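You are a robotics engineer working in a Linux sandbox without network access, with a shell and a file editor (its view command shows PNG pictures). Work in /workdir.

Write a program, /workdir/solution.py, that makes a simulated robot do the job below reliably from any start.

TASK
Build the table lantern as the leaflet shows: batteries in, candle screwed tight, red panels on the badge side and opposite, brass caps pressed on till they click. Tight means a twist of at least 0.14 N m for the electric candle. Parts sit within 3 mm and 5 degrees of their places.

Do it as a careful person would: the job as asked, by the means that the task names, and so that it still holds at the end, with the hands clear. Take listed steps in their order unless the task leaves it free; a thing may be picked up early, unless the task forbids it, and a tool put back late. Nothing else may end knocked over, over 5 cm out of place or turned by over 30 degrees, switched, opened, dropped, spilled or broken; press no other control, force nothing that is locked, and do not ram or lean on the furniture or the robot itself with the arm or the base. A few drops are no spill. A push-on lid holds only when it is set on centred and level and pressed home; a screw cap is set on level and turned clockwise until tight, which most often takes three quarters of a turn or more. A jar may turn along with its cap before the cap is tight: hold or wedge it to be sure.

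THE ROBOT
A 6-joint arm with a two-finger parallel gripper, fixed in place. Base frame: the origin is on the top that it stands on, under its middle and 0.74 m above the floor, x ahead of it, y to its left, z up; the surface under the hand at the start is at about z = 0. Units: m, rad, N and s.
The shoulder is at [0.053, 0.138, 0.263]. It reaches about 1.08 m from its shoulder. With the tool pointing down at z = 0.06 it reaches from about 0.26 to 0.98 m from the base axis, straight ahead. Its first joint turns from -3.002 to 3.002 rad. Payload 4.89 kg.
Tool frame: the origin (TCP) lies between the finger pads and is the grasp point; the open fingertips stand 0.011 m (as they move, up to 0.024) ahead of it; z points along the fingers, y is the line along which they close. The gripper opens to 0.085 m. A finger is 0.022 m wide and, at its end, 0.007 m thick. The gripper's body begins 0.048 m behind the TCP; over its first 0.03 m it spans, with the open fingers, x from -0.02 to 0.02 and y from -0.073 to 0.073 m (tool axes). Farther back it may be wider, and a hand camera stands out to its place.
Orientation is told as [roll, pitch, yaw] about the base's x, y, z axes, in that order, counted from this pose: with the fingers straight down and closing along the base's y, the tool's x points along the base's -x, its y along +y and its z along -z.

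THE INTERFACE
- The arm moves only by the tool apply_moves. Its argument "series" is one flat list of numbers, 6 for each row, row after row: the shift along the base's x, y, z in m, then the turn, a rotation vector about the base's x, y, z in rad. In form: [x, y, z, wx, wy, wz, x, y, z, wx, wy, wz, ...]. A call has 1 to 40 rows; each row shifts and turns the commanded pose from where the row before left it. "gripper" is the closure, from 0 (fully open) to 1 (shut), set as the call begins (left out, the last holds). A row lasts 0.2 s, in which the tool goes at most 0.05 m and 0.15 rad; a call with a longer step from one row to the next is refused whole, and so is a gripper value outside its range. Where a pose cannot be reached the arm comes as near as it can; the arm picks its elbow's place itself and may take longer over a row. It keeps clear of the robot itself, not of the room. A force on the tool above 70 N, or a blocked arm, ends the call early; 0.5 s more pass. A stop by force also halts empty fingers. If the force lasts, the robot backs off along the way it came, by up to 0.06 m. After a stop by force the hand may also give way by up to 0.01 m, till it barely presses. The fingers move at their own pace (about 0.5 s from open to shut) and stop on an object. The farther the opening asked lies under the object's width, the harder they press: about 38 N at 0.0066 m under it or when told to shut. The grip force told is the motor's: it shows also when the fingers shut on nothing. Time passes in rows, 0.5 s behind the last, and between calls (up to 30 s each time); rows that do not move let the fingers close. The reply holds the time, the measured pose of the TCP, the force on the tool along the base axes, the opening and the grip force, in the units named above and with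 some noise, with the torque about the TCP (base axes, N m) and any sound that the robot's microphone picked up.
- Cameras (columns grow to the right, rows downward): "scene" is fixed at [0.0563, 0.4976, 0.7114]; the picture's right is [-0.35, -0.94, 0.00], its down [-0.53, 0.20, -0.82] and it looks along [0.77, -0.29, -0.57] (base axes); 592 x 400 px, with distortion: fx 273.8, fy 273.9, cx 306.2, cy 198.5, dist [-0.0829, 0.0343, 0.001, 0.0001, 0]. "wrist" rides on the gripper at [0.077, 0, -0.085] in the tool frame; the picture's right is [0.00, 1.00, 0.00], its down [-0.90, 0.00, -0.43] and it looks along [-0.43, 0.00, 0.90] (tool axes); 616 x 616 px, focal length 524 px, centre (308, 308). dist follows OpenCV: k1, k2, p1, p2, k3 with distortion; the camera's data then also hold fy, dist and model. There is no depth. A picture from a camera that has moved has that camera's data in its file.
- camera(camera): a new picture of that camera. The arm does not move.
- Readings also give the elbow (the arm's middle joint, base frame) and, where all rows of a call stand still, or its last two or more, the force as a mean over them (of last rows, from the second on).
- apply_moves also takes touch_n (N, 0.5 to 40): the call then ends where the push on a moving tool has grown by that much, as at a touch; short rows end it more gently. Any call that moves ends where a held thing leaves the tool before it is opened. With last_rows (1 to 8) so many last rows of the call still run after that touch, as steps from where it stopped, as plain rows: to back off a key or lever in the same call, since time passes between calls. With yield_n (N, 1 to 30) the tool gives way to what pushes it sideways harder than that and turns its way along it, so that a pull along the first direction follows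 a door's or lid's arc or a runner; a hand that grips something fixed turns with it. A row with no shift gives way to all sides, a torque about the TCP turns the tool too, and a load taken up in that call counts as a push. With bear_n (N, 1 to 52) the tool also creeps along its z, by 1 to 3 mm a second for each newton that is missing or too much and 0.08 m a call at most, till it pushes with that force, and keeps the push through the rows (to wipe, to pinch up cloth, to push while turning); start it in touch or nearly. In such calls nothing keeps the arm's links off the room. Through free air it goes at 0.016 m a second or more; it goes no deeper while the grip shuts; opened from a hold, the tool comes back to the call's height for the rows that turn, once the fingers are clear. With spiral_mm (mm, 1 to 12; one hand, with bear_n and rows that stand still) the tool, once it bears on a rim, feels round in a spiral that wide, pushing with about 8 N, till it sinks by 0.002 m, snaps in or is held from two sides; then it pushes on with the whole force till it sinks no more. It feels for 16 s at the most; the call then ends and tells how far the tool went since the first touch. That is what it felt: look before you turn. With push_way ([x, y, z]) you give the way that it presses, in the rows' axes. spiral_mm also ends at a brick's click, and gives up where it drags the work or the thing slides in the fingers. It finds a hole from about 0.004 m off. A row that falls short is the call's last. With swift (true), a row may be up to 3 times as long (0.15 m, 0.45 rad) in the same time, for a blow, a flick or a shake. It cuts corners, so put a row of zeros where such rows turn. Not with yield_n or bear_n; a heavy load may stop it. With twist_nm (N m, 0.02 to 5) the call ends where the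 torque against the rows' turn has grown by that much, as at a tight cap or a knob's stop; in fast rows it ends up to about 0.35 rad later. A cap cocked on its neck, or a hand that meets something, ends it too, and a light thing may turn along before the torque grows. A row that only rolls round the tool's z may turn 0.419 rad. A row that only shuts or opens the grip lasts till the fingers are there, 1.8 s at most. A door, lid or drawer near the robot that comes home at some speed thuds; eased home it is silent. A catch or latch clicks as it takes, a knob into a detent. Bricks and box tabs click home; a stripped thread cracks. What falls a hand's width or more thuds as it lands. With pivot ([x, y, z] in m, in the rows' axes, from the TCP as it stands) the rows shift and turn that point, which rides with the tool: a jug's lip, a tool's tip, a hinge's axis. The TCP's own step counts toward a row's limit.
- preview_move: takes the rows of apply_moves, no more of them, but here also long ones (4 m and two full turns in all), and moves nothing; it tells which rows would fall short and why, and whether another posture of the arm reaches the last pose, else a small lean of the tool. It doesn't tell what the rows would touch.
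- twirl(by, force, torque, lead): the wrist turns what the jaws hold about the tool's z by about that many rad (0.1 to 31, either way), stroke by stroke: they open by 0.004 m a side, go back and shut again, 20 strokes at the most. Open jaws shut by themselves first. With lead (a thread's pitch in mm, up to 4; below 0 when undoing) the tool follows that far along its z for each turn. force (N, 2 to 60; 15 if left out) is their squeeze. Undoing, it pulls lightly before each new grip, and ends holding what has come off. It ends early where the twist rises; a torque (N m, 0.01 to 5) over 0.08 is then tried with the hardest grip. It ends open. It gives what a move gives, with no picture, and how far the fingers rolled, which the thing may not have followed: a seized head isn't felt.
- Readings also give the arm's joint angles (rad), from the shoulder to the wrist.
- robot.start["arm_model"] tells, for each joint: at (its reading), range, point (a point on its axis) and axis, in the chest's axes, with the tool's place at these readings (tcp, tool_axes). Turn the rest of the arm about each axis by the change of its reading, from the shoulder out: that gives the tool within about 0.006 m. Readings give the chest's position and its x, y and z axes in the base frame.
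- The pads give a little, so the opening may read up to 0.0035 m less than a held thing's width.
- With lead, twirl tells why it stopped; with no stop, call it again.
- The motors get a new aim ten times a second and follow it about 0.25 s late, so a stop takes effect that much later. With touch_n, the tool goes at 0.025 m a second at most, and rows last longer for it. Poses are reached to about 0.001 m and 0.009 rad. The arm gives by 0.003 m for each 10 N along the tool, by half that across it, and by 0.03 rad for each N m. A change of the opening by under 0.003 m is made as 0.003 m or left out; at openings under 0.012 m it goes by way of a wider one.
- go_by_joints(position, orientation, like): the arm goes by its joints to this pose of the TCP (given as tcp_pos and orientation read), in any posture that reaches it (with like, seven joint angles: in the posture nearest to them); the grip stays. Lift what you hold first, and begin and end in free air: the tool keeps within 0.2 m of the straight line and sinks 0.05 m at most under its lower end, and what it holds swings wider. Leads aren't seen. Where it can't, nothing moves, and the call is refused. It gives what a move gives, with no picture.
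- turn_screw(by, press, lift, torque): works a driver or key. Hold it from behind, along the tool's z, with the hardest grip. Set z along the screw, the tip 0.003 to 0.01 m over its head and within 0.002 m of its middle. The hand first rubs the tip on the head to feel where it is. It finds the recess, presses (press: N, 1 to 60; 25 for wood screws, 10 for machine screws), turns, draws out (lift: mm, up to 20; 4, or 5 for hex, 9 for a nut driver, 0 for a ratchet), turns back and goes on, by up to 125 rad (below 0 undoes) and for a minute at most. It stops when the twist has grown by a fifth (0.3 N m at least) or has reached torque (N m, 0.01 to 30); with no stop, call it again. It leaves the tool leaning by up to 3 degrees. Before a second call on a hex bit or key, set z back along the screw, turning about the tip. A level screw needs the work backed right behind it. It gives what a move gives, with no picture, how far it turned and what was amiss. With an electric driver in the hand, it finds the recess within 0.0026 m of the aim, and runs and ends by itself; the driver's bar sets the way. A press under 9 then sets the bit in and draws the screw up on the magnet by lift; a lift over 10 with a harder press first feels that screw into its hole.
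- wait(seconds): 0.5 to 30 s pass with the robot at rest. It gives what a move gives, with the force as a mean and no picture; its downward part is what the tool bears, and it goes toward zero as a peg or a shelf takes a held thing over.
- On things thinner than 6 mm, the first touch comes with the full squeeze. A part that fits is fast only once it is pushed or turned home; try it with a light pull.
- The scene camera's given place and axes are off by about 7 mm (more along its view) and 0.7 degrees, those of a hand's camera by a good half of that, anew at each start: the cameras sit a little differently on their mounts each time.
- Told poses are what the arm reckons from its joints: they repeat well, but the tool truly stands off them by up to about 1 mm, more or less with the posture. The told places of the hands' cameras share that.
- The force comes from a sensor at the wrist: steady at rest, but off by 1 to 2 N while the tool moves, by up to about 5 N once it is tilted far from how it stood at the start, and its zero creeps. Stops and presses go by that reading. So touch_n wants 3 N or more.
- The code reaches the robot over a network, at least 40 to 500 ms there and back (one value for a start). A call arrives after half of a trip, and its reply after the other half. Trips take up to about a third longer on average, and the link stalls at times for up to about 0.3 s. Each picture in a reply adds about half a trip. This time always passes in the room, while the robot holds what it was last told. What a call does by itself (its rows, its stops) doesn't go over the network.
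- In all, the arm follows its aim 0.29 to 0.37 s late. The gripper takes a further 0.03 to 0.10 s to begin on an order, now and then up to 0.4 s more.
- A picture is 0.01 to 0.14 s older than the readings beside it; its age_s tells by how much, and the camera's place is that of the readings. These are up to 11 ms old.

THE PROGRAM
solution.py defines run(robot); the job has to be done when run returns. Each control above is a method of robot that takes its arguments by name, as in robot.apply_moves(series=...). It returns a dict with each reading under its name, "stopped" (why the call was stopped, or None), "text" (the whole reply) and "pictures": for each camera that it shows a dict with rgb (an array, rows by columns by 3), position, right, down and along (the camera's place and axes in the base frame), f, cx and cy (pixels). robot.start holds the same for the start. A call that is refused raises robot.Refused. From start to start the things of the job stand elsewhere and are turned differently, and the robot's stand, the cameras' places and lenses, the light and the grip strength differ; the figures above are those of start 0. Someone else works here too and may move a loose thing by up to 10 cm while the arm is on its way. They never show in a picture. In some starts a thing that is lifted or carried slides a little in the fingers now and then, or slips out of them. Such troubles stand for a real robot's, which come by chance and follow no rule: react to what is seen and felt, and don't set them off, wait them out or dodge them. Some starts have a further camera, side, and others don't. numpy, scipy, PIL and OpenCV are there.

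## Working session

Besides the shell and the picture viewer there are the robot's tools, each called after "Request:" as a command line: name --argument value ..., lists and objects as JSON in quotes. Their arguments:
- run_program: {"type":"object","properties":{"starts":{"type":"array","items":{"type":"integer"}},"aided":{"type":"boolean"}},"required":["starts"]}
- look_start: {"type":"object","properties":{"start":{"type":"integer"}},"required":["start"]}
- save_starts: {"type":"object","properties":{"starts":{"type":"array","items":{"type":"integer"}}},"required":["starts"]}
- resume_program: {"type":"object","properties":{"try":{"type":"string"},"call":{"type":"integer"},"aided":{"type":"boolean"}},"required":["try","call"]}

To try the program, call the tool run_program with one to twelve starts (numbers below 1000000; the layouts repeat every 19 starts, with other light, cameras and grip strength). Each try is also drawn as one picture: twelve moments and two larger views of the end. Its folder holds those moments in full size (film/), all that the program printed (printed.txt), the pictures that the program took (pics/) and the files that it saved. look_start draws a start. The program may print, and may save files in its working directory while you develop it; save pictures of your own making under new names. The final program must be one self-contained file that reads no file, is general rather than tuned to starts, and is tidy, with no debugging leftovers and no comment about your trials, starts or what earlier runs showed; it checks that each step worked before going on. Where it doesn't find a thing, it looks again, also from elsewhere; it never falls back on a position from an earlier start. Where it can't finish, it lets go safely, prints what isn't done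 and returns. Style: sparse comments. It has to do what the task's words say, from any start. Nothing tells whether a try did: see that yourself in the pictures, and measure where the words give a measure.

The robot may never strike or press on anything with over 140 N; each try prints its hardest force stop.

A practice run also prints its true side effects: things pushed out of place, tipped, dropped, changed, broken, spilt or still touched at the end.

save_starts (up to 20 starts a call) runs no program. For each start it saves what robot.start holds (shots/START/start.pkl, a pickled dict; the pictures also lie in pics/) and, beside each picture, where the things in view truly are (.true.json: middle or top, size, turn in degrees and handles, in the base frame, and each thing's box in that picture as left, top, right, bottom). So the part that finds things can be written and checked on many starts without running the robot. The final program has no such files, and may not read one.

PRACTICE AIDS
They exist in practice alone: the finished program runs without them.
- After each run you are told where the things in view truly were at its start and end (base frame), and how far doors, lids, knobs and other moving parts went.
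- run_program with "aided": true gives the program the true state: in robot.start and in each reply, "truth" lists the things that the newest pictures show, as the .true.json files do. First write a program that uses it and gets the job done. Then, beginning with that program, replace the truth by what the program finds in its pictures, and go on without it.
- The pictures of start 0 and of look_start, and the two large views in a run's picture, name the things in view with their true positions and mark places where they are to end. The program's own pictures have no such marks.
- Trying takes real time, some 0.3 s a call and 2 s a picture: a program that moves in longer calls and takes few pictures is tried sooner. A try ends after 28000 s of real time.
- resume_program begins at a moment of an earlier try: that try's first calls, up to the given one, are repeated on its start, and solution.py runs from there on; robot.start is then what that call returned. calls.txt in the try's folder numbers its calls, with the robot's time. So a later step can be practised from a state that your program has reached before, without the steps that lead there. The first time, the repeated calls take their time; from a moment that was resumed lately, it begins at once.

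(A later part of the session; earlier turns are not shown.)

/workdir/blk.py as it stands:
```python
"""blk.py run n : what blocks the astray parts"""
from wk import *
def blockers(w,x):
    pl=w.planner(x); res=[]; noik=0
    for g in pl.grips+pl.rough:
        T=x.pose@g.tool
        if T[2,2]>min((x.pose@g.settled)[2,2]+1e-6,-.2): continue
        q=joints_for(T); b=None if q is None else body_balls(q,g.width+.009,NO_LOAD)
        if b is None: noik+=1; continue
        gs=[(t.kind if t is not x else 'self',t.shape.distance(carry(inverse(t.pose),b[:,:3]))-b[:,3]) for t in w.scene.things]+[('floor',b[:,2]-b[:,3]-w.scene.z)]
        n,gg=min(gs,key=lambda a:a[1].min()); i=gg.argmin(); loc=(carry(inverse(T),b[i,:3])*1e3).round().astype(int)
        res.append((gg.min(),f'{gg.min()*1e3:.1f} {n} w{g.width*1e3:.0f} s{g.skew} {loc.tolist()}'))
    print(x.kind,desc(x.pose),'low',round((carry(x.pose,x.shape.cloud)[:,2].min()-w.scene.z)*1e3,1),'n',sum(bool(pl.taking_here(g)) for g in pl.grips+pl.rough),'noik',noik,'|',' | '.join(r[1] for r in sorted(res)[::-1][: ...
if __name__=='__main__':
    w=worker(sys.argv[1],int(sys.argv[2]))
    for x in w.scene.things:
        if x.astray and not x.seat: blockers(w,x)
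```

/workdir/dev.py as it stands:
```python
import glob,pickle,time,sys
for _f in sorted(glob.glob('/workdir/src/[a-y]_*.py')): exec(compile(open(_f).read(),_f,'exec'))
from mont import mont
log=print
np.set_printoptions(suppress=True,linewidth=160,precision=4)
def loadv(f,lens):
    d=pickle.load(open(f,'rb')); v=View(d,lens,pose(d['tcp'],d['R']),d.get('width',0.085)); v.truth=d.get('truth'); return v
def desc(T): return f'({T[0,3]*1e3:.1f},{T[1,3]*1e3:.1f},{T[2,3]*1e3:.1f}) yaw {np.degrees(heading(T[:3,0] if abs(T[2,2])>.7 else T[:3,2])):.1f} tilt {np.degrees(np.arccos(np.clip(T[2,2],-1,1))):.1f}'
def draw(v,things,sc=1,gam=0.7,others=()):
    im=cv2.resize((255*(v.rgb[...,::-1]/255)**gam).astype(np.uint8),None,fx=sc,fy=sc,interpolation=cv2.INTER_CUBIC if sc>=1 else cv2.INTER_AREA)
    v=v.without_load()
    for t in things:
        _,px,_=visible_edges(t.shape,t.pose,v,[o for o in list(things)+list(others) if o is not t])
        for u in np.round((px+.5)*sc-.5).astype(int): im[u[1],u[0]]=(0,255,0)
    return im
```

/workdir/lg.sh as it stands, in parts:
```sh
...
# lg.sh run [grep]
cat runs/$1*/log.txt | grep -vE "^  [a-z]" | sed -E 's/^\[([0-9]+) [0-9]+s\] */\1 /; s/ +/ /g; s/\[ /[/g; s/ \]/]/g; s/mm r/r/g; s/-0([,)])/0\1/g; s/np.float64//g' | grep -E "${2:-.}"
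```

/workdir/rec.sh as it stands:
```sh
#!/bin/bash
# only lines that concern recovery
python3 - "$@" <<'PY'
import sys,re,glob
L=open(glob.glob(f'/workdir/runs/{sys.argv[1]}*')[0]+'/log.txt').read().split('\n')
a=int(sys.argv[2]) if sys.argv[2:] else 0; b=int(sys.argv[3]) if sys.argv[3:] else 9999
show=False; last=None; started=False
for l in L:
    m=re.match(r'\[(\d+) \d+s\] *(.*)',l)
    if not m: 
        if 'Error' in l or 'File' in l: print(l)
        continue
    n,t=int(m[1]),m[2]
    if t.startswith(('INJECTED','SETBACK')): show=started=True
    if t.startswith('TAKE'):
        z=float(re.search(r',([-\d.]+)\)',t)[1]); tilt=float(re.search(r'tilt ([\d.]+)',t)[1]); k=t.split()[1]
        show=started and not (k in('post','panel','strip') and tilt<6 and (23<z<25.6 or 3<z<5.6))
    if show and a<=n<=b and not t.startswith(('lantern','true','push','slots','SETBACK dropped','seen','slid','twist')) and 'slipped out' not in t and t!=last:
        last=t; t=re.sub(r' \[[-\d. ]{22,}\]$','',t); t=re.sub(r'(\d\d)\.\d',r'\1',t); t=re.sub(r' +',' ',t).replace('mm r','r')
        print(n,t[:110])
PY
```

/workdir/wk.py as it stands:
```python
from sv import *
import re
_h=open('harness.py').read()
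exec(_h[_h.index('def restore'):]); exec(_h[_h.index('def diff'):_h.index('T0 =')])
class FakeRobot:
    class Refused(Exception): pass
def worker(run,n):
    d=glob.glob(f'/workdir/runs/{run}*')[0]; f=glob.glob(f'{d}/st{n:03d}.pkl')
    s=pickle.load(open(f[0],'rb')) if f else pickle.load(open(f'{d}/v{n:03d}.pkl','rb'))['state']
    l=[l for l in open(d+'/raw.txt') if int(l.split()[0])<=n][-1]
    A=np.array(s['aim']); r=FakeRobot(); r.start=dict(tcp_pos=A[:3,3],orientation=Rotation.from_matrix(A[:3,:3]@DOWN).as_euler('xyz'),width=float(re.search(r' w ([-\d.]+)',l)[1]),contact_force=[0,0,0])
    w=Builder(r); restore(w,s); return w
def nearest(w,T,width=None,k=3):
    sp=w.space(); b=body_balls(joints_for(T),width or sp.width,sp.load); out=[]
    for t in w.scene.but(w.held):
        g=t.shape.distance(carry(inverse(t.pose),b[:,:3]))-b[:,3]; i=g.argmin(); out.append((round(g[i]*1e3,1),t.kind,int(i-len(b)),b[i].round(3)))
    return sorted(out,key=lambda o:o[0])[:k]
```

```bash
cd /workdir && cat raw.sh; ./raw.sh 043_start130 205 213; ./raw.sh 043_start130 223 231;  ./raw.sh 043_start130 241 248; ./raw.sh 043_start130 257 262; cat harness.py | sed -n 1,38p
```

```text
#!/bin/bash
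# raw.sh run from to
awk -v a=$2 -v b=$3 '$1>=a && $1<=b' runs/$1*/raw.txt | sed -E "s/joints allow a turn about the tool's z of: \[[^]]*\]//; s/ +/ /g; s/\[ /[/g; s/the force on the tool changed by as much as was asked; the commanded pose now lies on the row's line, as far along as the tool got/TOUCH/g; s/, /,/g; s/ None \|/|/; s/0\. 0\. 0\. *\]/]/; s/^([0-9]+) apply/\1/" | awk -F'|' '{ if (length($2)>12 && index($1, substr($2,3,30))>0) print $1; else print $0 }'
205 17 [58.96 -8.2 -32.94 -10.2 -5.6 1.46] {'touch_n': 6} t 540.3 [584.6 -425.5 60. ] [1.072,0.148,-1.78] F [-2.9,1.4,2.4] M [-0.09,0.13,-0.1] w 0.0266 0.1| 
206 2 [0. 0. 0. ] {'gripper': 1.0} t 541.6 [584.6 -425.9 62.4] [1.091,0.142,-1.778] F [-4.2,0.2,7.1] M [-0.24,-0.53,-0.03] w 0.0119 34.6| mean force: [-3.96,0.84,6.05] 
207 6 [0. 0. 30. ] {} t 543.6 [585.2 -425.4 92. ] [1.092,0.136,-1.772] F [-1.3,0.8,4.8] M [-0.43,-0.49,-0.07] w 0.0068 34.6| 
208 39 [-12.04 297.36 35.47 1672.16 406.76 838.35] {} t 563.3 [572.7 -127.7 126.1] [-1.555,1.472,-3.126] F [-4.3,-0.9,1.5] M [-0.22,0.04,-0.67] w 0.0047 32.5| 
210 19 [0.11 0.01 -38.83 -5. -2.94 1.42] {'touch_n': 4} t 566.5 [572.6 -128.3 97.6] [-1.541,1.473,-3.112] F [-4.2,-0.3,2.0] M [0.09,0.02,-0.7] w 0.0047 32.5 stopped in row 11: TOUCH 
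211 2 [0. 0. 0. ] {'gripper': 0.8470588235294118} t 567.8 [572.6 -128.3 97.7] [-1.451,1.475,-3.021] F [-4.5,-1.1,0.1] M [-0.01,0.01,-0.7] w 0.013 0.1| mean force: [-4.4,-0.73,0.48] 
212 4 [0.7 -50.85 0.7 -2.71 -1.8 0.66] {} t 569.4 [573.7 -178.7 98.2] [-1.451,1.475,-3.021] F [-4.4,-0.1,1.1] M [-0.16,0.03,-0.69] w 0.013 0.1| 
213 19 [-0. -0. 321.8 -1545.49 -256.45 135.46] {} t 574.4 [573.4 -178.5 420.1] [0.0,-0.002,-1.667] F [0.7,-0.6,0.3] M [0.09,0.12,-0.01] w 0.013 0.1| mean force: [0.42,-0.78,0.82] 
223 2 [0. 0. 0. ] {'gripper': 1.0} t 602.1 [640.4 -29.7 60.7] [1.082,-0.002,1.604] F [-0.9,0.1,4.6] M [-0.18,0.61,-0.09] w 0.0101 34.5| mean force: [-0.7,0.14,2.75] 
224 6 [0. 0. 30. ] {} t 604.1 [640.3 -30.1 88.3] [1.068,-0.005,1.602] F [-1.3,0.0,-1.7] M [-0.08,0.27,-0.15] w 0.005 32.5| 
225 40 [-13.28 -84.08 338.98 -1539.93 -987.04 -2644.49] {} t 613.5 [627.6 -113.3 427.1] [0.023,0.002,-1.574] F [0.4,-0.9,2.3] M [0.09,0.08,0.0] w 0.0047 32.5| 
226 8 [-24.36 11.33 -254.58 0.23 -77.78 0.31] {} t 615.9 [603.4 -102.6 172.8] [0.098,0.002,-1.573] F [-0.3,-0.9,1.4] M [0.11,-0.02,0.01] w 0.0047 32.0| 
228 19 [0.22 -2.09 -37.89 -7.16 -0.07 -0.33] {'touch_n': 4} t 619.2 [603.1 -104.5 144. ] [0.107,-0.004,-1.573] F [0.0,-0.5,1.7] M [0.07,0.03,0.02] w 0.0047 32.5 stopped in row 12: TOUCH 
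229 2 [0. 0. 0. ] {'gripper': 0.8470588235294118} t 620.6 [603.2 -104.4 144. ] [0.099,-0.005,-1.573] F [0.0,-0.8,0.8] M [0.1,0.02,0.03] w 0.013 0.1| mean force: [-0.19,-0.68,0.99] 
230 4 [-5.2 0.26 49.75 1.21 0.94 -0.7 ] {} t 622.2 [597.9 -103.7 193.9] [0.099,-0.005,-1.573] F [0.2,-1.1,1.5] M [0.14,0.05,0.03] w 0.013 0.1| 
231 7 [0. 0. 226.1 5.23 98.99 0.03] {} t 624.4 [597.3 -103.8 420.3] [0.002,0.002,-1.574] F [0.3,-1.5,0.5] M [0.18,0.06,-0.03] w 0.013 0.1| 
241 2 [0. 0. 0. ] {'gripper': 1.0} t 651.0 [635.9 -8.5 59.8] [-0.895,0.005,0.038] F [0.4,3.9,5.0] M [-0.94,0.09,0.14] w 0.0148 34.9| mean force: [0.06,3.34,4.03] 
242 6 [0. 0. 30. ] {} t 652.9 [636. -10. 89.2] [-0.89,0.004,0.039] F [-0.8,1.6,3.3] M [-0.74,0.02,0.18] w 0.0094 34.8| 
243 23 [-32.45 -93.19 77.68 853.79 -716.46 -1448.49] {} t 658.5 [602.5 -102.6 164.9] [0.105,0.005,-1.569] F [0.0,-0.3,2.0] M [0.01,0.04,0.02] w 0.0047 32.6| 
245 20 [0.02 1.92 -38.02 4.95 0.2 0.51] {'touch_n': 4} t 661.6 [603. -101.1 138.7] [0.103,0.014,-1.569] F [0.3,-1.2,2.2] M [0.15,-0.02,0.01] w 0.0047 32.1 stopped in row 11: TOUCH 
246 2 [0. 0. 0. ] {'gripper': 0.8470588235294118} t 662.8 [603. -101.1 138.6] [0.103,0.014,-1.569] F [-0.1,-1.1,1.8] M [0.12,0.01,0.01] w 0.013 0.0| mean force: [-0.09,-1.07,1.89] 
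247 4 [-5.93 -1.64 49.62 4.85 -2.94 1.9 ] {} t 664.4 [596.5 -102.2 188. ] [0.103,0.014,-1.571] F [0.3,-0.3,1.7] M [0.01,0.08,0.01] w 0.013 0.0| 
248 7 [0. 0. 231.99 -14.08 102.99 0.05] {} t 666.5 [596.3 -102.8 420.7] [0.004,0.0,-1.571] F [0.8,-0.8,0.8] M [0.07,0.12,-0.01] w 0.013 0.1| 
257 17 [29.03 -0.13 -60.19 -3.2 -4.4 2.52] {'touch_n': 6} t 689.2 [571.4 -42.6 76.1] [0.45,0.007,-1.576] F [-0.6,0.3,2.5] M [-0.08,0.09,0.0] w 0.0328 0.1| 
258 2 [0. 0. 0. ] {'gripper': 1.0} t 690.6 [571.5 -43. 78.5] [0.473,0.005,-1.565] F [-2.1,2.0,8.3] M [-0.11,-0.33,0.04] w 0.0137 34.8| mean force: [-1.4,1.13,6.87] 
259 6 [0. 0. 30. ] {} t 692.9 [571.3 -43. 105.5] [0.455,0.007,-1.569] F [-0.2,-0.4,2.3] M [0.03,0.12,0.03] w 0.0 28.2 stopped in row 6: the held thing left the tool; the commanded pose is now the measured one 
260 2 [0. 0. 0. ] {'gripper': 0.0} t 694.6 [571.3 -43. 105.5] [0.455,0.007,-1.569] F [-0.4,-0.6,2.2] M [0.06,0.08,0.04] w 0.085 0.1| mean force: [-0.17,-0.67,2.18] 
261 11 [-46.14 36.1 196.32 -213.47 443.44 905.42] {} t 697.7 [525.1 -6.6 301.8] [-0.002,0.0,-0.639] F [0.1,-0.9,1.5] M [0.1,0.03,-0.01] w 0.085 0.0| 
# ---- development harness
import pickle, time, base64, zlib, traceback
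np.set_printoptions(suppress=True, linewidth=200, precision=2)
CALLS = [0]
VERBOSE = [False]
def desc(T): return f'({T[0,3]*1e3:.1f},{T[1,3]*1e3:.1f},{T[2,3]*1e3:.1f}) yaw {np.degrees(heading(T[:3,0] if abs(T[2,2])>.7 else T[:3,2])):.1f} tilt {np.degrees(np.arccos(np.clip(T[2,2],-1,1))):.1f}'
def diff(T): return 'd(%.1f,%.1f,%.1f)mm r(%.0f,%.0f,%.0f)' % (*T[:3,3]*1e3, *rotvec(T[:3,:3])*1e3)
T0 = time.time()
def log(*a): print(f'[{CALLS[0]} {time.time()-T0:.0f}s]', *[f'{x:.3g}' if isinstance(x, float) else x for x in a], file=LOG, flush=True)
LOG = open('log.txt', 'w')
RAW = open('raw.txt', 'w')
class Counted:
    def __init__(s, robot): s._r = robot; s.start = robot.start; s.Refused = robot.Refused; s.truth = None
    def __getattr__(s, name):
        def call(**k):
            r = getattr(s._r, name)(**k); CALLS[0] += 1
            s.truth = r.get('truth', s.truth)
            if 'tcp_pos' in r:
                ser = np.array(k.get('series', [0]*6)).reshape(-1, 6)
                print(CALLS[0], name[:5], len(ser), ser.sum(0)*1e3, {a: b for a, b in k.items() if a != 'series'}, 't', r['time_s'], np.array(r['tcp_pos'])*1e3, r['orientation'], 'F', r['contact_force'], 'M', r['torque'], 'w', r['width'], r['grasp_force'], r['stopped'], '|', ' '.join(l for l in r['text'].split('\n') if not l.startswith(('time_s', 'tcp_pos', 'orientation', 'contact_force', 'torque', 'width', 'grasp_force', 'joint angles', 'elbow', 'chest'))), file=RAW, flush=True)
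            return r
        return call
_snap = Worker.snap
def snap(self):
    v = _snap(self); v.call = CALLS[0]
    pickle.dump(dict(jpg=cv2.imencode('.jpg', v.rgb, [1, 98, cv2.IMWRITE_JPEG_SAMPLING_FACTOR, cv2.IMWRITE_JPEG_SAMPLING_FACTOR_444])[1], told=v.told, tool=v.tool, width=self.arm.width, f=v.focal, mid=v.middle, state=state(self), truth=self.arm.robot.truth), open('v%03d.pkl' % CALLS[0], 'wb'))
    tr = self.arm.robot.truth
    if tr and self.held:
        tr = tr['things'] if isinstance(tr, dict) else tr
        c = [t for t in tr if self.held.kind in t['name'] and 'rack' not in t['name'] and 'holder' not in t['name'] and 'centre' in t]
        if c:
            t = min(c, key=lambda t: np.linalg.norm(self.held.centre - t['centre'])); d = (t['centre'] - self.held.centre) * 1e3
            log('  true' if np.linalg.norm(d) < 2.2 else '  TRUE', d.round(1), 'tilt', t['tilt'])
    return v
Worker.snap = snap
def state(w):
    th = w.scene.things
    L = lambda v: v.tolist() if isinstance(v, (np.ndarray, np.generic)) else SEATS.index(v) if isinstance(v, Seat) else v
```

```bash
cd /workdir && ls runs/043_start130/v2[0-6]*.pkl | xargs -n1 basename | tr '\n' ' '; python3 sv.py 043_start130 209 215 227 233 244 250
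```

```text
v201.pkl v204.pkl v209.pkl v216.pkl v218.pkl v221.pkl v227.pkl v234.pkl v236.pkl v239.pkl v244.pkl v251.pkl v253.pkl v256.pkl v262.pkl v264.pkl Traceback (most recent call last):
  File "/workdir/sv.py", line 17, in <module>
    n,_,c=x.partition(':'); v=loadview(run,n)
                              ~~~~~~~~^^^^^^^
  File "/workdir/sv.py", line 4, in loadview
    d=pickle.load(open(glob.glob(f'/workdir/runs/{run}*/v{int(n):03d}.pkl')[0],'rb')); s=d['state']
                       ~~~~~~~~~~~~~~~~~~~~~~~~~~~~~~~~~~~~~~~~~~~~~~~~~~~~^^^
IndexError: list index out of range
```

View /workdir/v/a.png

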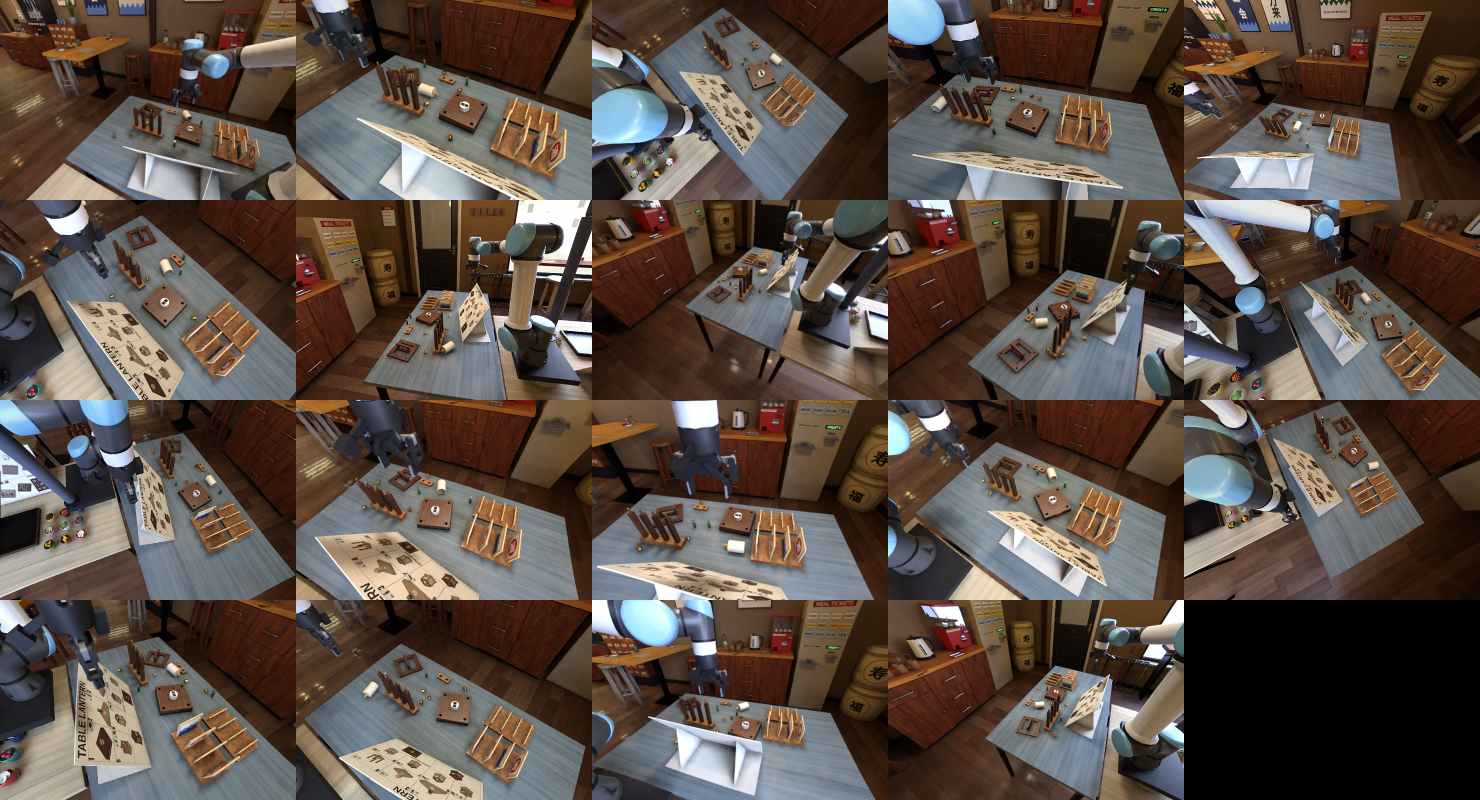

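```bash
cd /workdir && python3 sv.py 043_start130 227 234 244 251 && for r in 126 127 128 129 130 131; do echo == $r; ./rec.sh 043_start$r | grep -A6 -E "^[0-9]+ DOWN" | grep -E "DOWN|down|search" | cut -c1-70 | awk '/DOWN/{printf "\n"} {printf "%s | ", $0}' | sed -E 's/[0-9]+ (down|search)//g; s/r\([^)]*\)//' | cut -c1-150 | head -12; done
```

```text
== 126

167 DOWN (565,-140,20) yaw 89 tilt 5.7 |  d(-1.9,-1.3,17) [0.7 0.5 1.6] |  panel ['(585,-140,49) yaw 161 tilt 90'] | 
184 DOWN (560,-84,73) yaw -90 tilt 90 |  d(15,-1.0,1.4) [-0.1 0.3 0. ] |  panel [] |  panel ['(559,-78,70) yaw -91 tilt 77'] | 
268 DOWN (560,-84,73) yaw -90 tilt 90 |  d(-19,1.8,0.3) [-0.2 -0.1 0.3] |  panel ['(530,-66,48) yaw -93 tilt 89'] | 
285 DOWN (565,-140,20) yaw -90 tilt 5.7 |  d(-1.3,0.6,17) [ 0. -0.3 -0.2] |  panel ['(561,-139,29) yaw 89 tilt 10'] | 
== 127

234 DOWN (560,-46,73) yaw -90 tilt 90 |  d(-0.0,-0.5,-0.2) [-0.7 -1.7 2.3] |  strip ['(551,-45,49) yaw -91 tilt 92'] | 
252 DOWN (560,-83,73) yaw 89 tilt 90 |  d(-0.7,0.5,-0.9) [-0.9 -2.5 2.3] |  strip ['(552,-84,46) yaw 90 tilt 85'] | 
272 DOWN (580,-690,19) yaw 0.1 tilt 5.7 |  d(-0.4,-1.3,2.2) [ 0.2 -0.2 0.5] |  strip ['(581,-705,21) yaw 0.0 tilt 40'] | 
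289 DOWN (580,-690,19) yaw -179 tilt 5.7 |  d(-0.8,0.9,-0.1) [0.9 0.5 0.8] |  strip [] |  strip ['(571,-389,166) yaw -36 tilt 0.0'] | 
429 DOWN (560,-83,73) yaw 89 tilt 90 |  strip [] |  strip ['(559,-308,166) yaw -126 tilt 0.0'] | 
== 128
== 129

116 DOWN (601,86,28) yaw 60 tilt 90 |  d(0.5,0.5,0.4) [1.5 0.7 1.1] |  post ['(602,85,25) yaw 60 tilt 87'] | 
142 DOWN (650,170,19) yaw 0.0 tilt 0.0 |  d(0.1,-1.0,0.4) [-1.8 -1.9 3.1] |  post ['(650,169,20) yaw -0.9 tilt 0.1'] | 
345 DOWN (615,9.5,19) yaw -90 tilt 5.7 |  d(-0.0,-0.2,2.5) [1.1 0.2 1. ] |  panel ['(661,7.8,48) yaw 178 tilt 89'] | 
583 DOWN (610,-47,73) yaw -90 tilt 90 |  d(-0.2,-0.4,0.5) [-1.7 -2. 4.4] |  strip ['(603,-47,49) yaw -90 tilt 92'] | 
601 DOWN (610,-84,73) yaw 90 tilt 90 |  d(0.7,-0.8,0.3) [-2.2 -1.6 4.1] |  strip ['(600,-84,47) yaw 89 tilt 85'] | 
== 130

207 DOWN (564,-64,20) yaw -90 tilt 5.7 |  d(0.4,0.3,3.5) [-4.2 -0.3 2. ] |  panel ['(522,-71,47) yaw 2.2 tilt 89'] | 
224 DOWN (615,-64,20) yaw -90 tilt 5.7 |  d(-0.2,0.7,1.9) [ 0. -0.5 1.7] |  panel ['(656,-64,48) yaw -177 tilt 89'] | 
242 DOWN (610,-120,73) yaw 89 tilt 90 |  d(-2.9,0.3,-0.6) [ 0.3 -1.2 2.2] |  panel ['(619,-117,43) yaw 89 tilt 89'] | 
349 DOWN (569,-120,73) yaw 89 tilt 90 |  d(2.3,0.5,1.2) [-4.3 -0.9 1.8] |  panel ['(555,-120,43) yaw 90 tilt 89'] | 
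393 DOWN (564,-64,20) yaw -90 tilt 5.7 |  d(-8.7,-0.8,19) [-4. -1.2 1.2] |  panel ['(499,-65,22) yaw -2.9 tilt 69'] | 
410 DOWN (566,-561,73) yaw 90 tilt 90 |  d(2.5,0.2,1.0) [ 0.8 -1.4 2.6] |  panel ['(568,-558,73) yaw 90 tilt 89'] | 
== 131

194 DOWN (560,66,73) yaw -89 tilt 90 |  d(8.8,-1.0,2.4) [-0.6 -3.8 -0.5] |  panel ['(546,40,49) yaw -83 tilt 90'] | 
215 DOWN (560,-120,73) yaw 90 tilt 90 |  d(-1.8,-0.1,-0.6) [ 0.2 -0.3 1. ] |  panel ['(558,-120,72) yaw 90 tilt 89'] | 
232 DOWN (565,-64,20) yaw -89 tilt 5.7 |  d(-0.2,-0.1,-0.1) [2.3 1.3 2.9] |  panel ['(607,-68,49) yaw 177 tilt 90'] | 
249 DOWN (560,-120,73) yaw 90 tilt 90 |  d(-0.7,0.2,-0.6) [ 1. -0.4 1.2] |  panel ['(555,-123,48) yaw 89 tilt 89'] | 
266 DOWN (565,-64,20) yaw -89 tilt 5.7 |  d(-0.5,0.2,2.9) [ 0.4 -0.4 0.9] |  panel ['(607,-66,49) yaw 179 tilt 90'] | 
283 DOWN (560,-120,73) yaw 90 tilt 90 |  d(-0.7,-0.1,-0.2) [ 1. -1.1 0.6] |  panel ['(552,-123,47) yaw 88 tilt 89'] | 
301 DOWN (565,-64,20) yaw -89 tilt 5.7 |  d(-7.2,2.0,14) [ 0.4 -1. 0. ] |  panel ['(609,-79,48) yaw 179 tilt 89'] | 
318 DOWN (560,-120,73) yaw 90 tilt 90 |  d(0.7,0.5,-0.0) [ 0.3 -0.6 1.2] |  panel ['(559,-121,72) yaw 90 tilt 89'] | 
335 DOWN (565,-64,20) yaw -89 tilt 5.7 |  d(-0.7,0.6,0.1) [2.3 0.7 3. ] |  panel ['(608,-61,48) yaw -176 tilt 90'] | 
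352 DOWN (560,-120,73) yaw 90 tilt 90 |  d(-4.3,-1.1,-0.6) [ 0.3 -0.3 1.5] |  panel ['(557,-122,48) yaw 89 tilt 89'] | 
369 DOWN (565,-64,20) yaw 90 tilt 5.7 |  d(-1.0,-1.8,0.6) [ 0.4 -0.5 1.2] |  panel ['(607,-63,48) yaw 178 tilt 89'] | 
```

View /workdir/v/a.png

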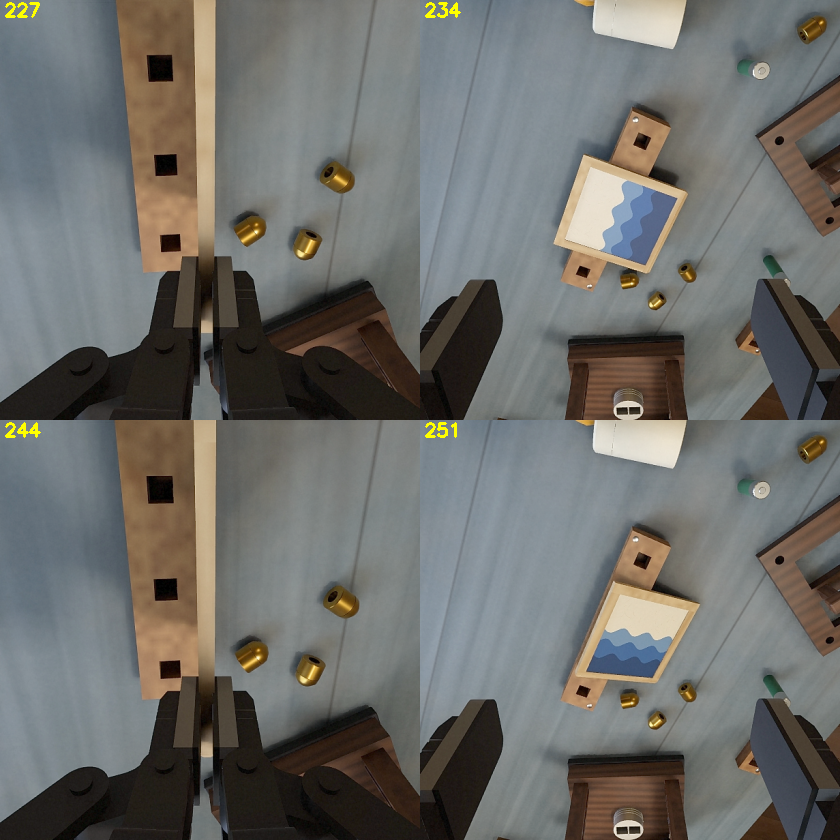

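```bash
cd /workdir && F='marks|confirm|hold d|  *down|TRUE|bearing|touched|shoved'; ./rec.sh 043_start126 300 | grep -vE "$F" | head -24; echo; ./rec.sh 043_start127 | grep -vE "$F" | head -70; echo; ./rec.sh 043_start128 | grep -vE "$F" | tail -22
```

```text
301 gripped 0.0048 d(0.1,0.4,0.4)r(-3,2,-2) [-0.1 -0.2 0.2] 40
302 PUT 9
306 lower d(1.1,-0.3,134)r(-3,-7,2) [ 0.3 0.1 -0.1]
307 lower d(0.6,0.3,-0.4)r(-5,-4,2) [0. 0. 0.5]
353 INJECTED strip
358 search strip ['(729,-316,167) yaw 171 tilt 0.0']
362 PRESS strip 0 -6.8
362 pressed False -6.8
363 SETBACK the strip is not home
368 search strip []
393 SETBACK a strip is not to be found
415 search strip []
415 SETBACK a strip is not to be found
437 search strip []
437 SETBACK a strip is not to be found
437 GIVE UP strip
437 SETBACK no strip can be reached
437 GIVE UP strip
437 SETBACK no strip can be reached
437 GIVE UP strip
437 SETBACK no strip can be reached
437 SLIDE leaflet (448,-355,20) yaw 86 tilt 0.0 (445,-383,20) yaw 86 tilt 0.0
441 gripped 0.0028 d(0.5,0.1,-0.5)r(1,5,2) [-0.7 0. 1.1] 38
449 END 1.11e+03 219

117 INJECTED panel
122 search panel []
124 search panel ['(633,-556,65) yaw 39 tilt 62']
124 TAKE panel (633,-556,65) yaw 39 tilt 62 0.403
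130 gripped 0.0047 d(-0.9,0.2,-0.4)r(1,7,-2) [ 0. -1.8 0.7] 29
131 PUT 9
135 lower d(-0.5,0.1,136)r(3,3,-1) [-0.1 -0.1 0.5]
136 lower d(-0.1,0.0,0.8)r(4,4,-1) [-0.3 0.1 1.2]
141 SETBACK the panel is not where it was
146 search panel ['(579,-606,24) yaw 180 tilt 6.2']
146 TAKE panel (579,-606,24) yaw 180 tilt 6.2 0.107
151 gripped 0.0047 d(-0.1,0.1,-0.2)r(0,1,2) [0. 0.9 0.6] 29
152 PUT 8
156 lower d(0.8,0.4,135)r(0,-4,-2) [-0.1 0.2 -0.1]
157 lower d(1.0,-0.7,0.2)r(-2,-4,-2) [0.5 0. 0.1]
162 SETBACK the panel is not where it was
167 search panel ['(578,-553,23) yaw 179 tilt 6.2']
171 TAKE panel (578,-553,23) yaw 179 tilt 6.2 0.108
176 gripped 0.0047 d(0.5,-0.1,-0.7)r(-2,0,2) [ 0.2 -2.5 0. ] 29
182 search panel ['(586,-553,31) yaw -179 tilt 11']
182 TAKE panel (586,-553,31) yaw -179 tilt 11 0.107
187 gripped 0.0047 d(-0.2,0.1,0.1)r(4,3,1) [ 0.3 0.3 -0.2] 29
188 PUT 7
192 lower d(0.5,0.3,134)r(-2,-7,-0) [ 0.2 -0.1 -0.1]
193 lower d(0.8,-0.1,3.2)r(-2,-7,-0) [0.2 0.5 0.6]
200 PRESS panel 0 -0.1
200 pressed True -0.1
223 INJECTED strip
228 search strip ['(748,-657,35) yaw -102 tilt 88']
228 TAKE strip (748,-657,35) yaw -102 tilt 88 2.28
233 gripped 0.0369 d(0.3,0.2,-0.0)r(5,4,-0) [ 0.5 0.8 -1. ] 32
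234 DOWN (560,-46,73) yaw -90 tilt 90
245 search strip ['(551,-45,49) yaw -91 tilt 92']
245 TAKE strip (551,-45,49) yaw -91 tilt 92 2.01
251 gripped 0.0372 d(0.5,0.7,-0.4)r(-2,2,4) [0.4 0.4 0.4] 31
252 DOWN (560,-83,73) yaw 89 tilt 90
263 search strip ['(552,-84,46) yaw 90 tilt 85']
263 TAKE strip (552,-84,46) yaw 90 tilt 85 3.73
266 SETBACK no room for the fingers at the strip
266 TAKE strip (552,-84,47) yaw 92 tilt 88 3.9
271 gripped 0.0093 d(-0.6,-3.2,-1.1)r(11,5,-6) [ 0.7 -0.5 6.1] 31
272 DOWN (580,-690,19) yaw 0.1 tilt 5.7
283 search strip ['(581,-705,21) yaw 0.0 tilt 40']
283 TAKE strip (581,-705,21) yaw 0.0 tilt 40 3.16
288 gripped 0.0053 d(-0.4,-3.1,-9.7)r(11,-3,1) [ 0.2 0.8 15] 29
289 DOWN (580,-690,19) yaw -179 tilt 5.7
291 SLID d(0.1,-0.2,-0.1)r(0,-122,-1) 0.546 65
301 search strip []
326 search strip ['(571,-389,166) yaw -36 tilt 0.0']
347 leaflet [('(473,-440,21) yaw 88 tilt 0.0', 0.73, 397), ('(472,-516,22) yaw 88 tilt 0.0', 0.56, 334), ('(472,-4
351 PRESS strip 0 -6.54
351 pressed False -6.54
352 SETBACK the strip is not home
357 search strip []
382 SETBACK a strip is not to be found
404 search strip ['(571,-389,166) yaw -36 tilt 0.0']
408 PRESS strip 0 -6.3
408 pressed False -6.3
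409 SETBACK the strip is not home
409 GIVE UP strip
418 INJECTED strip
423 search strip ['(715,-582,36) yaw -83 tilt 88']
423 TAKE strip (715,-582,36) yaw -83 tilt 88 2.11
428 gripped 0.0369 d(-0.2,0.0,-1.1)r(2,-4,1) [0.3 0.3 0.1] 31
429 DOWN (560,-83,73) yaw 89 tilt 90
430 SETBACK stopped in row 19: the held thing left the tool; the commanded pose is now the measured one
435 search strip []
460 SETBACK a strip is not to be found
482 search strip ['(559,-308,166) yaw -126 tilt 0.0']
486 PRESS strip 0 -7.42

75 SETBACK stopped in row 6: the held thing left the tool; the commanded pose is now the measured one
84 hint cap (585,-348,28) yaw 29 tilt 90 0.569 -> 0.673 ['(585,-348,28) yaw 30 tilt 90']
84 search cap ['(585,-348,28) yaw 30 tilt 90']
145 INJECTED panel
150 search panel ['(668,-354,30) yaw -144 tilt 89']
159 INJECTED panel
164 search panel []
166 search panel ['(286,-749,21) yaw -23 tilt 90']
166 TAKE panel (630,-555,22) yaw -179 tilt 2.1 0.0367
169 SETBACK the panel is not where it was
174 search panel ['(629,-554,23) yaw 180 tilt 6.3']
178 TAKE panel (629,-554,23) yaw 180 tilt 6.3 0.11
183 gripped 0.0053 d(0.4,-0.1,0.0)r(-3,3,0) [ 0.1 -1.9 1.6] 30
189 search panel ['(629,-554,23) yaw 180 tilt 6.4']
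189 TAKE panel (629,-554,23) yaw 180 tilt 6.4 0.111
194 gripped 0.0048 d(0.1,-0.3,-0.3)r(-2,6,-1) [ 0.3 -2.7 1.2] 30
195 PUT 9
198 INJECTED panel
198 END 509 108
```

```bash
cd /workdir && F='marks|hold d|  *down|TRUE|bearing|touched|shoved'; ./rec.sh 043_start129 300 | grep -vE "$F" | head -64 | cut -c1-90; grep "out of reach" runs/043_start129/raw.txt | head -2 | cut -c1-600
```

```text
302 TAKE panel (629,-554,24) yaw 180 tilt 6.2 0.108
305 confirm d(0.0,-0.0,-0.0)r(1,0,1) 0.909 121
307 gripped 0.0048 d(0.6,-0.3,-0.8)r(-1,-4,-3) [ 0.7 -2.7 0.8] 32
308 PUT 9
312 lower d(-0.6,0.1,136)r(-3,2,1) [ 0.5 -0.2 0.5]
313 lower d(-0.8,0.1,0.2)r(-3,2,1) [0.9 0.1 0.9]
339 TAKE panel (809,-689,62) yaw 148 tilt 89 3.44
342 confirm d(0.3,0.3,-0.1)r(-0,-11,-9) 0.762 184
344 gripped 0.0128 d(0.2,-2.9,-2.9)r(17,1,6) [1. 1. 2.7] 35
345 DOWN (615,9.5,19) yaw -90 tilt 5.7
356 search panel ['(661,7.8,48) yaw 178 tilt 89']
356 TAKE panel (661,7.8,48) yaw 178 tilt 89 3.71
358 SETBACK a pose is out of reach
358 TAKE panel (661,7.8,48) yaw 178 tilt 89 3.71
360 SETBACK a pose is out of reach
360 TAKE panel (661,7.8,48) yaw 178 tilt 89 3.71
362 SETBACK a pose is out of reach
362 TAKE panel (661,7.8,48) yaw 178 tilt 89 3.71
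364 SETBACK a pose is out of reach
364 TAKE panel (661,7.8,48) yaw 178 tilt 89 4.71
366 SETBACK a pose is out of reach
366 GIVE UP panel
389 INJECTED strip
394 search strip []
419 SETBACK a strip is not to be found
441 search strip []
441 SETBACK a strip is not to be found
463 search strip []
463 SETBACK a strip is not to be found
485 search strip []
485 SETBACK a strip is not to be found
485 GIVE UP strip
492 SETBACK stopped in row 11: the held thing left the tool; the commanded pose is now the
497 search strip ['(761,-441,21) yaw 123 tilt 90']
497 TAKE strip (761,-441,21) yaw 123 tilt 90 3.08
500 confirm d(1.1,-0.1,0.4)r(7,-4,-11) 0.879 108
502 gripped 0 d(0.2,-0.5,-0.1)r(-0,-0,-7) [ 2.8 1.8 -0.5] 27
504 SETBACK the fingers missed the strip
509 search strip ['(771,-428,23) yaw 146 tilt 94']
509 TAKE strip (771,-428,23) yaw 146 tilt 94 2.4
512 confirm d(0.8,0.7,0.4)r(8,0,-2) 0.91 80
514 gripped 0 d(-0.1,-1.2,-4.9)r(3,1,1) [-1.6 1.6 10] 29
516 SETBACK the fingers missed the strip
521 search strip ['(774,-433,22) yaw 142 tilt 90']
521 TAKE strip (774,-433,22) yaw 142 tilt 90 1.93
524 confirm d(0.4,0.2,0.2)r(2,2,0) 0.848 126
526 gripped 0 d(0.2,0.3,-3.9)r(1,-0,-3) [-1.5 1.7 8.1] 26
528 SETBACK the fingers missed the strip
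533 search strip ['(773,-432,23) yaw 142 tilt 92']
533 TAKE strip (773,-432,23) yaw 142 tilt 92 1.96
536 confirm d(0.1,0.2,0.4)r(18,-1,-2) 0.856 126
538 gripped 0 d(-0.2,0.4,-4.3)r(2,0,2) [-1. 1.4 6.8] 28
540 SETBACK the fingers missed the strip
540 GIVE UP strip
540 SLIDE leaflet (456,-327,19) yaw 66 tilt 0.0 (414,-374,19) yaw 94 tilt 0.0
544 gripped 0.0028 d(0.1,0.2,-1.2)r(-2,2,1) [ 2.1 2.2 -0.4] 31
560 INJECTED strip
565 search strip ['(770,-429,23) yaw 141 tilt 88']
565 TAKE strip (770,-429,23) yaw 141 tilt 88 1.88
568 confirm d(0.5,0.6,-1.0)r(-5,-13,-17) 0.933 96
570 gripped 0 d(-0.0,-1.1,-4.2)r(8,-5,3) [0.8 0.4 7.3] 25
572 SETBACK the fingers missed the strip
577 search strip ['(784,-440,22) yaw 134 tilt 90']
577 TAKE strip (784,-440,22) yaw 134 tilt 90 2.53
358 apply 23 [ -33.14   89.41 -199.74 -448.79 -826.32  896.13] {} t 940.8 [500.1  51.  104.5] [-0.864, 0.002, 1.532] F [3.0, 1.2, -0.5] M [-0.18, 0.23, -0.17] w 0.0332 0.2 None | out of reach, approached as far as the arm can: row 22 (row 22: the arm would meet the robot's body; short by 0.004 m and 0.0 rad) joints allow a turn about the tool's z of: [4.712, -1.222]
360 apply 2 [-2.55  0.32 -2.85 -0.68 -4.04  6.06] {} t 944.5 [499.6  50.9 103.9] [-0.864, 0.002, 1.532] F [2.9, 1.6, -0.9] M [-0.24, 0.2, -0.2] w 0.0332 0.1 None | out of reach, approached as far as the arm can: row 1 (row 1: the arm would meet the robot's body; short by 0.003 m and 0.0 rad) joints allow a turn about the tool's z of: [4.712, -1.222]
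```

```bash
cd /workdir && ./raw.sh 043_start129 525 526; ./raw.sh 043_start129 537 538; ./raw.sh 043_start127 232 233; ./raw.sh 043_start127 427 428; grep -h "slots" runs/043_*/log.txt | sed 's/np.float64//g; s/.*slots//' | tr -d '()' | sort | uniq | grep -E "0\.[5-9]" | head -24; for r in 130 131; do ./rec.sh 043_start$r 373 | grep -E "SHOVE|search|shoved" | cut -c1-100 | head -12; done; python3 dry.py 043_start126; python3 blk.py 043_start126 437 | head
```

```text
525 17 [0.57 0.01 -65.21 1.24 2.7 -1.96] {'touch_n': 6} t 1353.5 [785.3 -387.8 45.2] [0.003,-0.002,-2.219] F [1.1,-0.1,0.4] M [-0.02,0.15,0.01] w 0.0532 0.0| 
526 2 [0. 0. 0. ] {'gripper': 1.0} t 1355.0 [785.7 -387.9 48. ] [0.005,-0.002,-2.219] F [-1.5,1.7,8.1] M [0.03,0.19,0.01] w 0.0 26.2| mean force: [-0.77,1.29,6.49] 
537 16 [2.09 -1.81 -64.83 12.19 13.52 0.99] {'touch_n': 6} t 1411.7 [784.1 -386.8 45.3] [0.022,-0.001,-2.228] F [1.5,0.6,0.1] M [-0.13,0.19,0.0] w 0.0532 0.1| 
538 2 [0. 0. 0. ] {'gripper': 1.0} t 1413.2 [784.3 -387.1 48.2] [0.023,-0.002,-2.227] F [-1.0,1.4,6.8] M [0.03,0.19,-0.01] w 0.0 28.7| mean force: [-0.48,1.14,5.56] 
232 15 [23.23 -6.94 -60.13 13.74 0.33 -4.89] {'touch_n': 6} t 595.9 [735.5 -673.4 59.9] [-0.016,-0.368,-0.211] F [-0.1,0.3,-0.6] M [0.01,-0.05,0.0] w 0.0533 0.1| 
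233 2 [0. 0. 0. ] {'gripper': 1.0} t 597.8 [735.4 -673.4 60.1] [-0.018,-0.368,-0.211] F [0.5,0.8,-1.0] M [-0.08,0.01,-0.01] w 0.0369 32.4| mean force: [0.37,0.43,-0.77] 
427 17 [0.65 -2.72 -65.25 9.41 2.49 1.61] {'touch_n': 6} t 1038.0 [737. -598.3 59.1] [0.017,-0.005,-3.027] F [0.4,0.1,0.1] M [0.0,0.03,0.03] w 0.0533 0.0| 
428 2 [0. 0. 0. ] {'gripper': 1.0} t 1039.4 [737. -598.4 59.3] [0.017,-0.005,-3.027] F [0.3,0.3,0.1] M [0.0,0.03,0.02] w 0.0369 31.7| mean force: [0.32,0.54,0.25] 
 [0.0, 0, 0.0, 0, 0.0, 0, 0.2, 45, 0.37, 85, 0.56, 27]
 [0.01, 242, 0.09, 288, 0.85, 264, 0.04, 49, 0.0, 0]
 [0.02, 216, 0.14, 288, 0.82, 266, 0.0, 0, 0.0, 0, 0.0, 0, 0.0, 0]
 [0.02, 225, 0.13, 292, 0.82, 266, 0.0, 0, 0.0, 0, 0.0, 0, 0.0, 0]
 [0.02, 288, 0.12, 288, 0.84, 266, 0.0, 0, 0.0, 0, 0.0, 0]
 [0.07, 288, 0.81, 292, 0.0, 0, 0.0, 0, 0.0, 0]
 [0.18, 232, 0.15, 342, 0.03, 272, 0.51, 236, 0.26, 292]
 [0.25, 116, 0.53, 142, 0.51, 171, 0.5, 65, 0.12, 103]
 [0.26, 543, 0.92, 64, 0.08, 97, 0.25, 128, 0.32, 123]
 [0.27, 116, 0.55, 137, 0.03, 115, 0.57, 96, 0.61, 125]
 [0.27, 116, 0.94, 69, 0.08, 97, 0.26, 128, 0.31, 123]
 [0.49, 31, 0.47, 140, 0.36, 207, 0.55, 77, 0.21, 56]
 [0.84, 292, 0.0, 0, 0.0, 0, 0.0, 0, 0.0, 0]
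373 search panel ['(646,-115,38) yaw 91 tilt 89']
373 SHOVE panel True (646,-115,38) yaw 91 tilt 89 (645,-59,62) yaw 1.3 tilt 180 (690,-10,62) yaw 1.3
380 shoved [ 0.9 0.4 -0.61] [ 0.9 -1. 2.2]
387 search panel ['(646,-114,37) yaw 90 tilt 89']
404 search panel ['(499,-65,22) yaw -2.9 tilt 69']
421 search panel ['(568,-558,73) yaw 90 tilt 89']
436 SHOVE panel True (646,-114,37) yaw 90 tilt 89 (645,-58,61) yaw -179 tilt 180 (690,-30,61) yaw -1
442 shoved [ 0.3 0.4 -0.02] [ 0.4 -1.3 2.5]
449 search panel ['(647,-114,38) yaw 90 tilt 89']
449 SHOVE panel True (647,-114,38) yaw 90 tilt 89 (647,-58,62) yaw 0.1 tilt 180 (690,-30,62) yaw 0.1
456 shoved [ 0.1 0.5 -0.46] [ 0.7 -1.3 1.9]
463 search panel ['(647,-114,37) yaw 89 tilt 89']
380 search panel ['(607,-63,48) yaw 178 tilt 89']
397 search panel ['(627,-118,21) yaw 90 tilt 89']
397 SHOVE panel True (585,-576,41) yaw -89 tilt 89 (585,-632,68) yaw -179 tilt 180 (430,-650,68) yaw
403 shoved [70 9.2 -1.77] [-0.7 -1. 0.4]
410 search panel ['(512,-584,42) yaw -89 tilt 90']
438 search panel ['(526,-710,41) yaw 86 tilt 89']
466 search panel ['(530,-711,40) yaw 88 tilt 88']
483 search panel ['(534,-703,40) yaw 82 tilt 88']
500 search panel ['(574,-711,41) yaw 89 tilt 88']
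500 SHOVE panel True (574,-711,41) yaw 89 tilt 88 (574,-655,66) yaw 179 tilt 180 (430,-650,66) yaw 1
506 shoved [-0.2 0.7 -3.01] [ 0.1 -1.1 0.6]
043_start126 22s down 1 slide ['base'] q [-1.1 -0.1] {'the lantern is built': 1}
```

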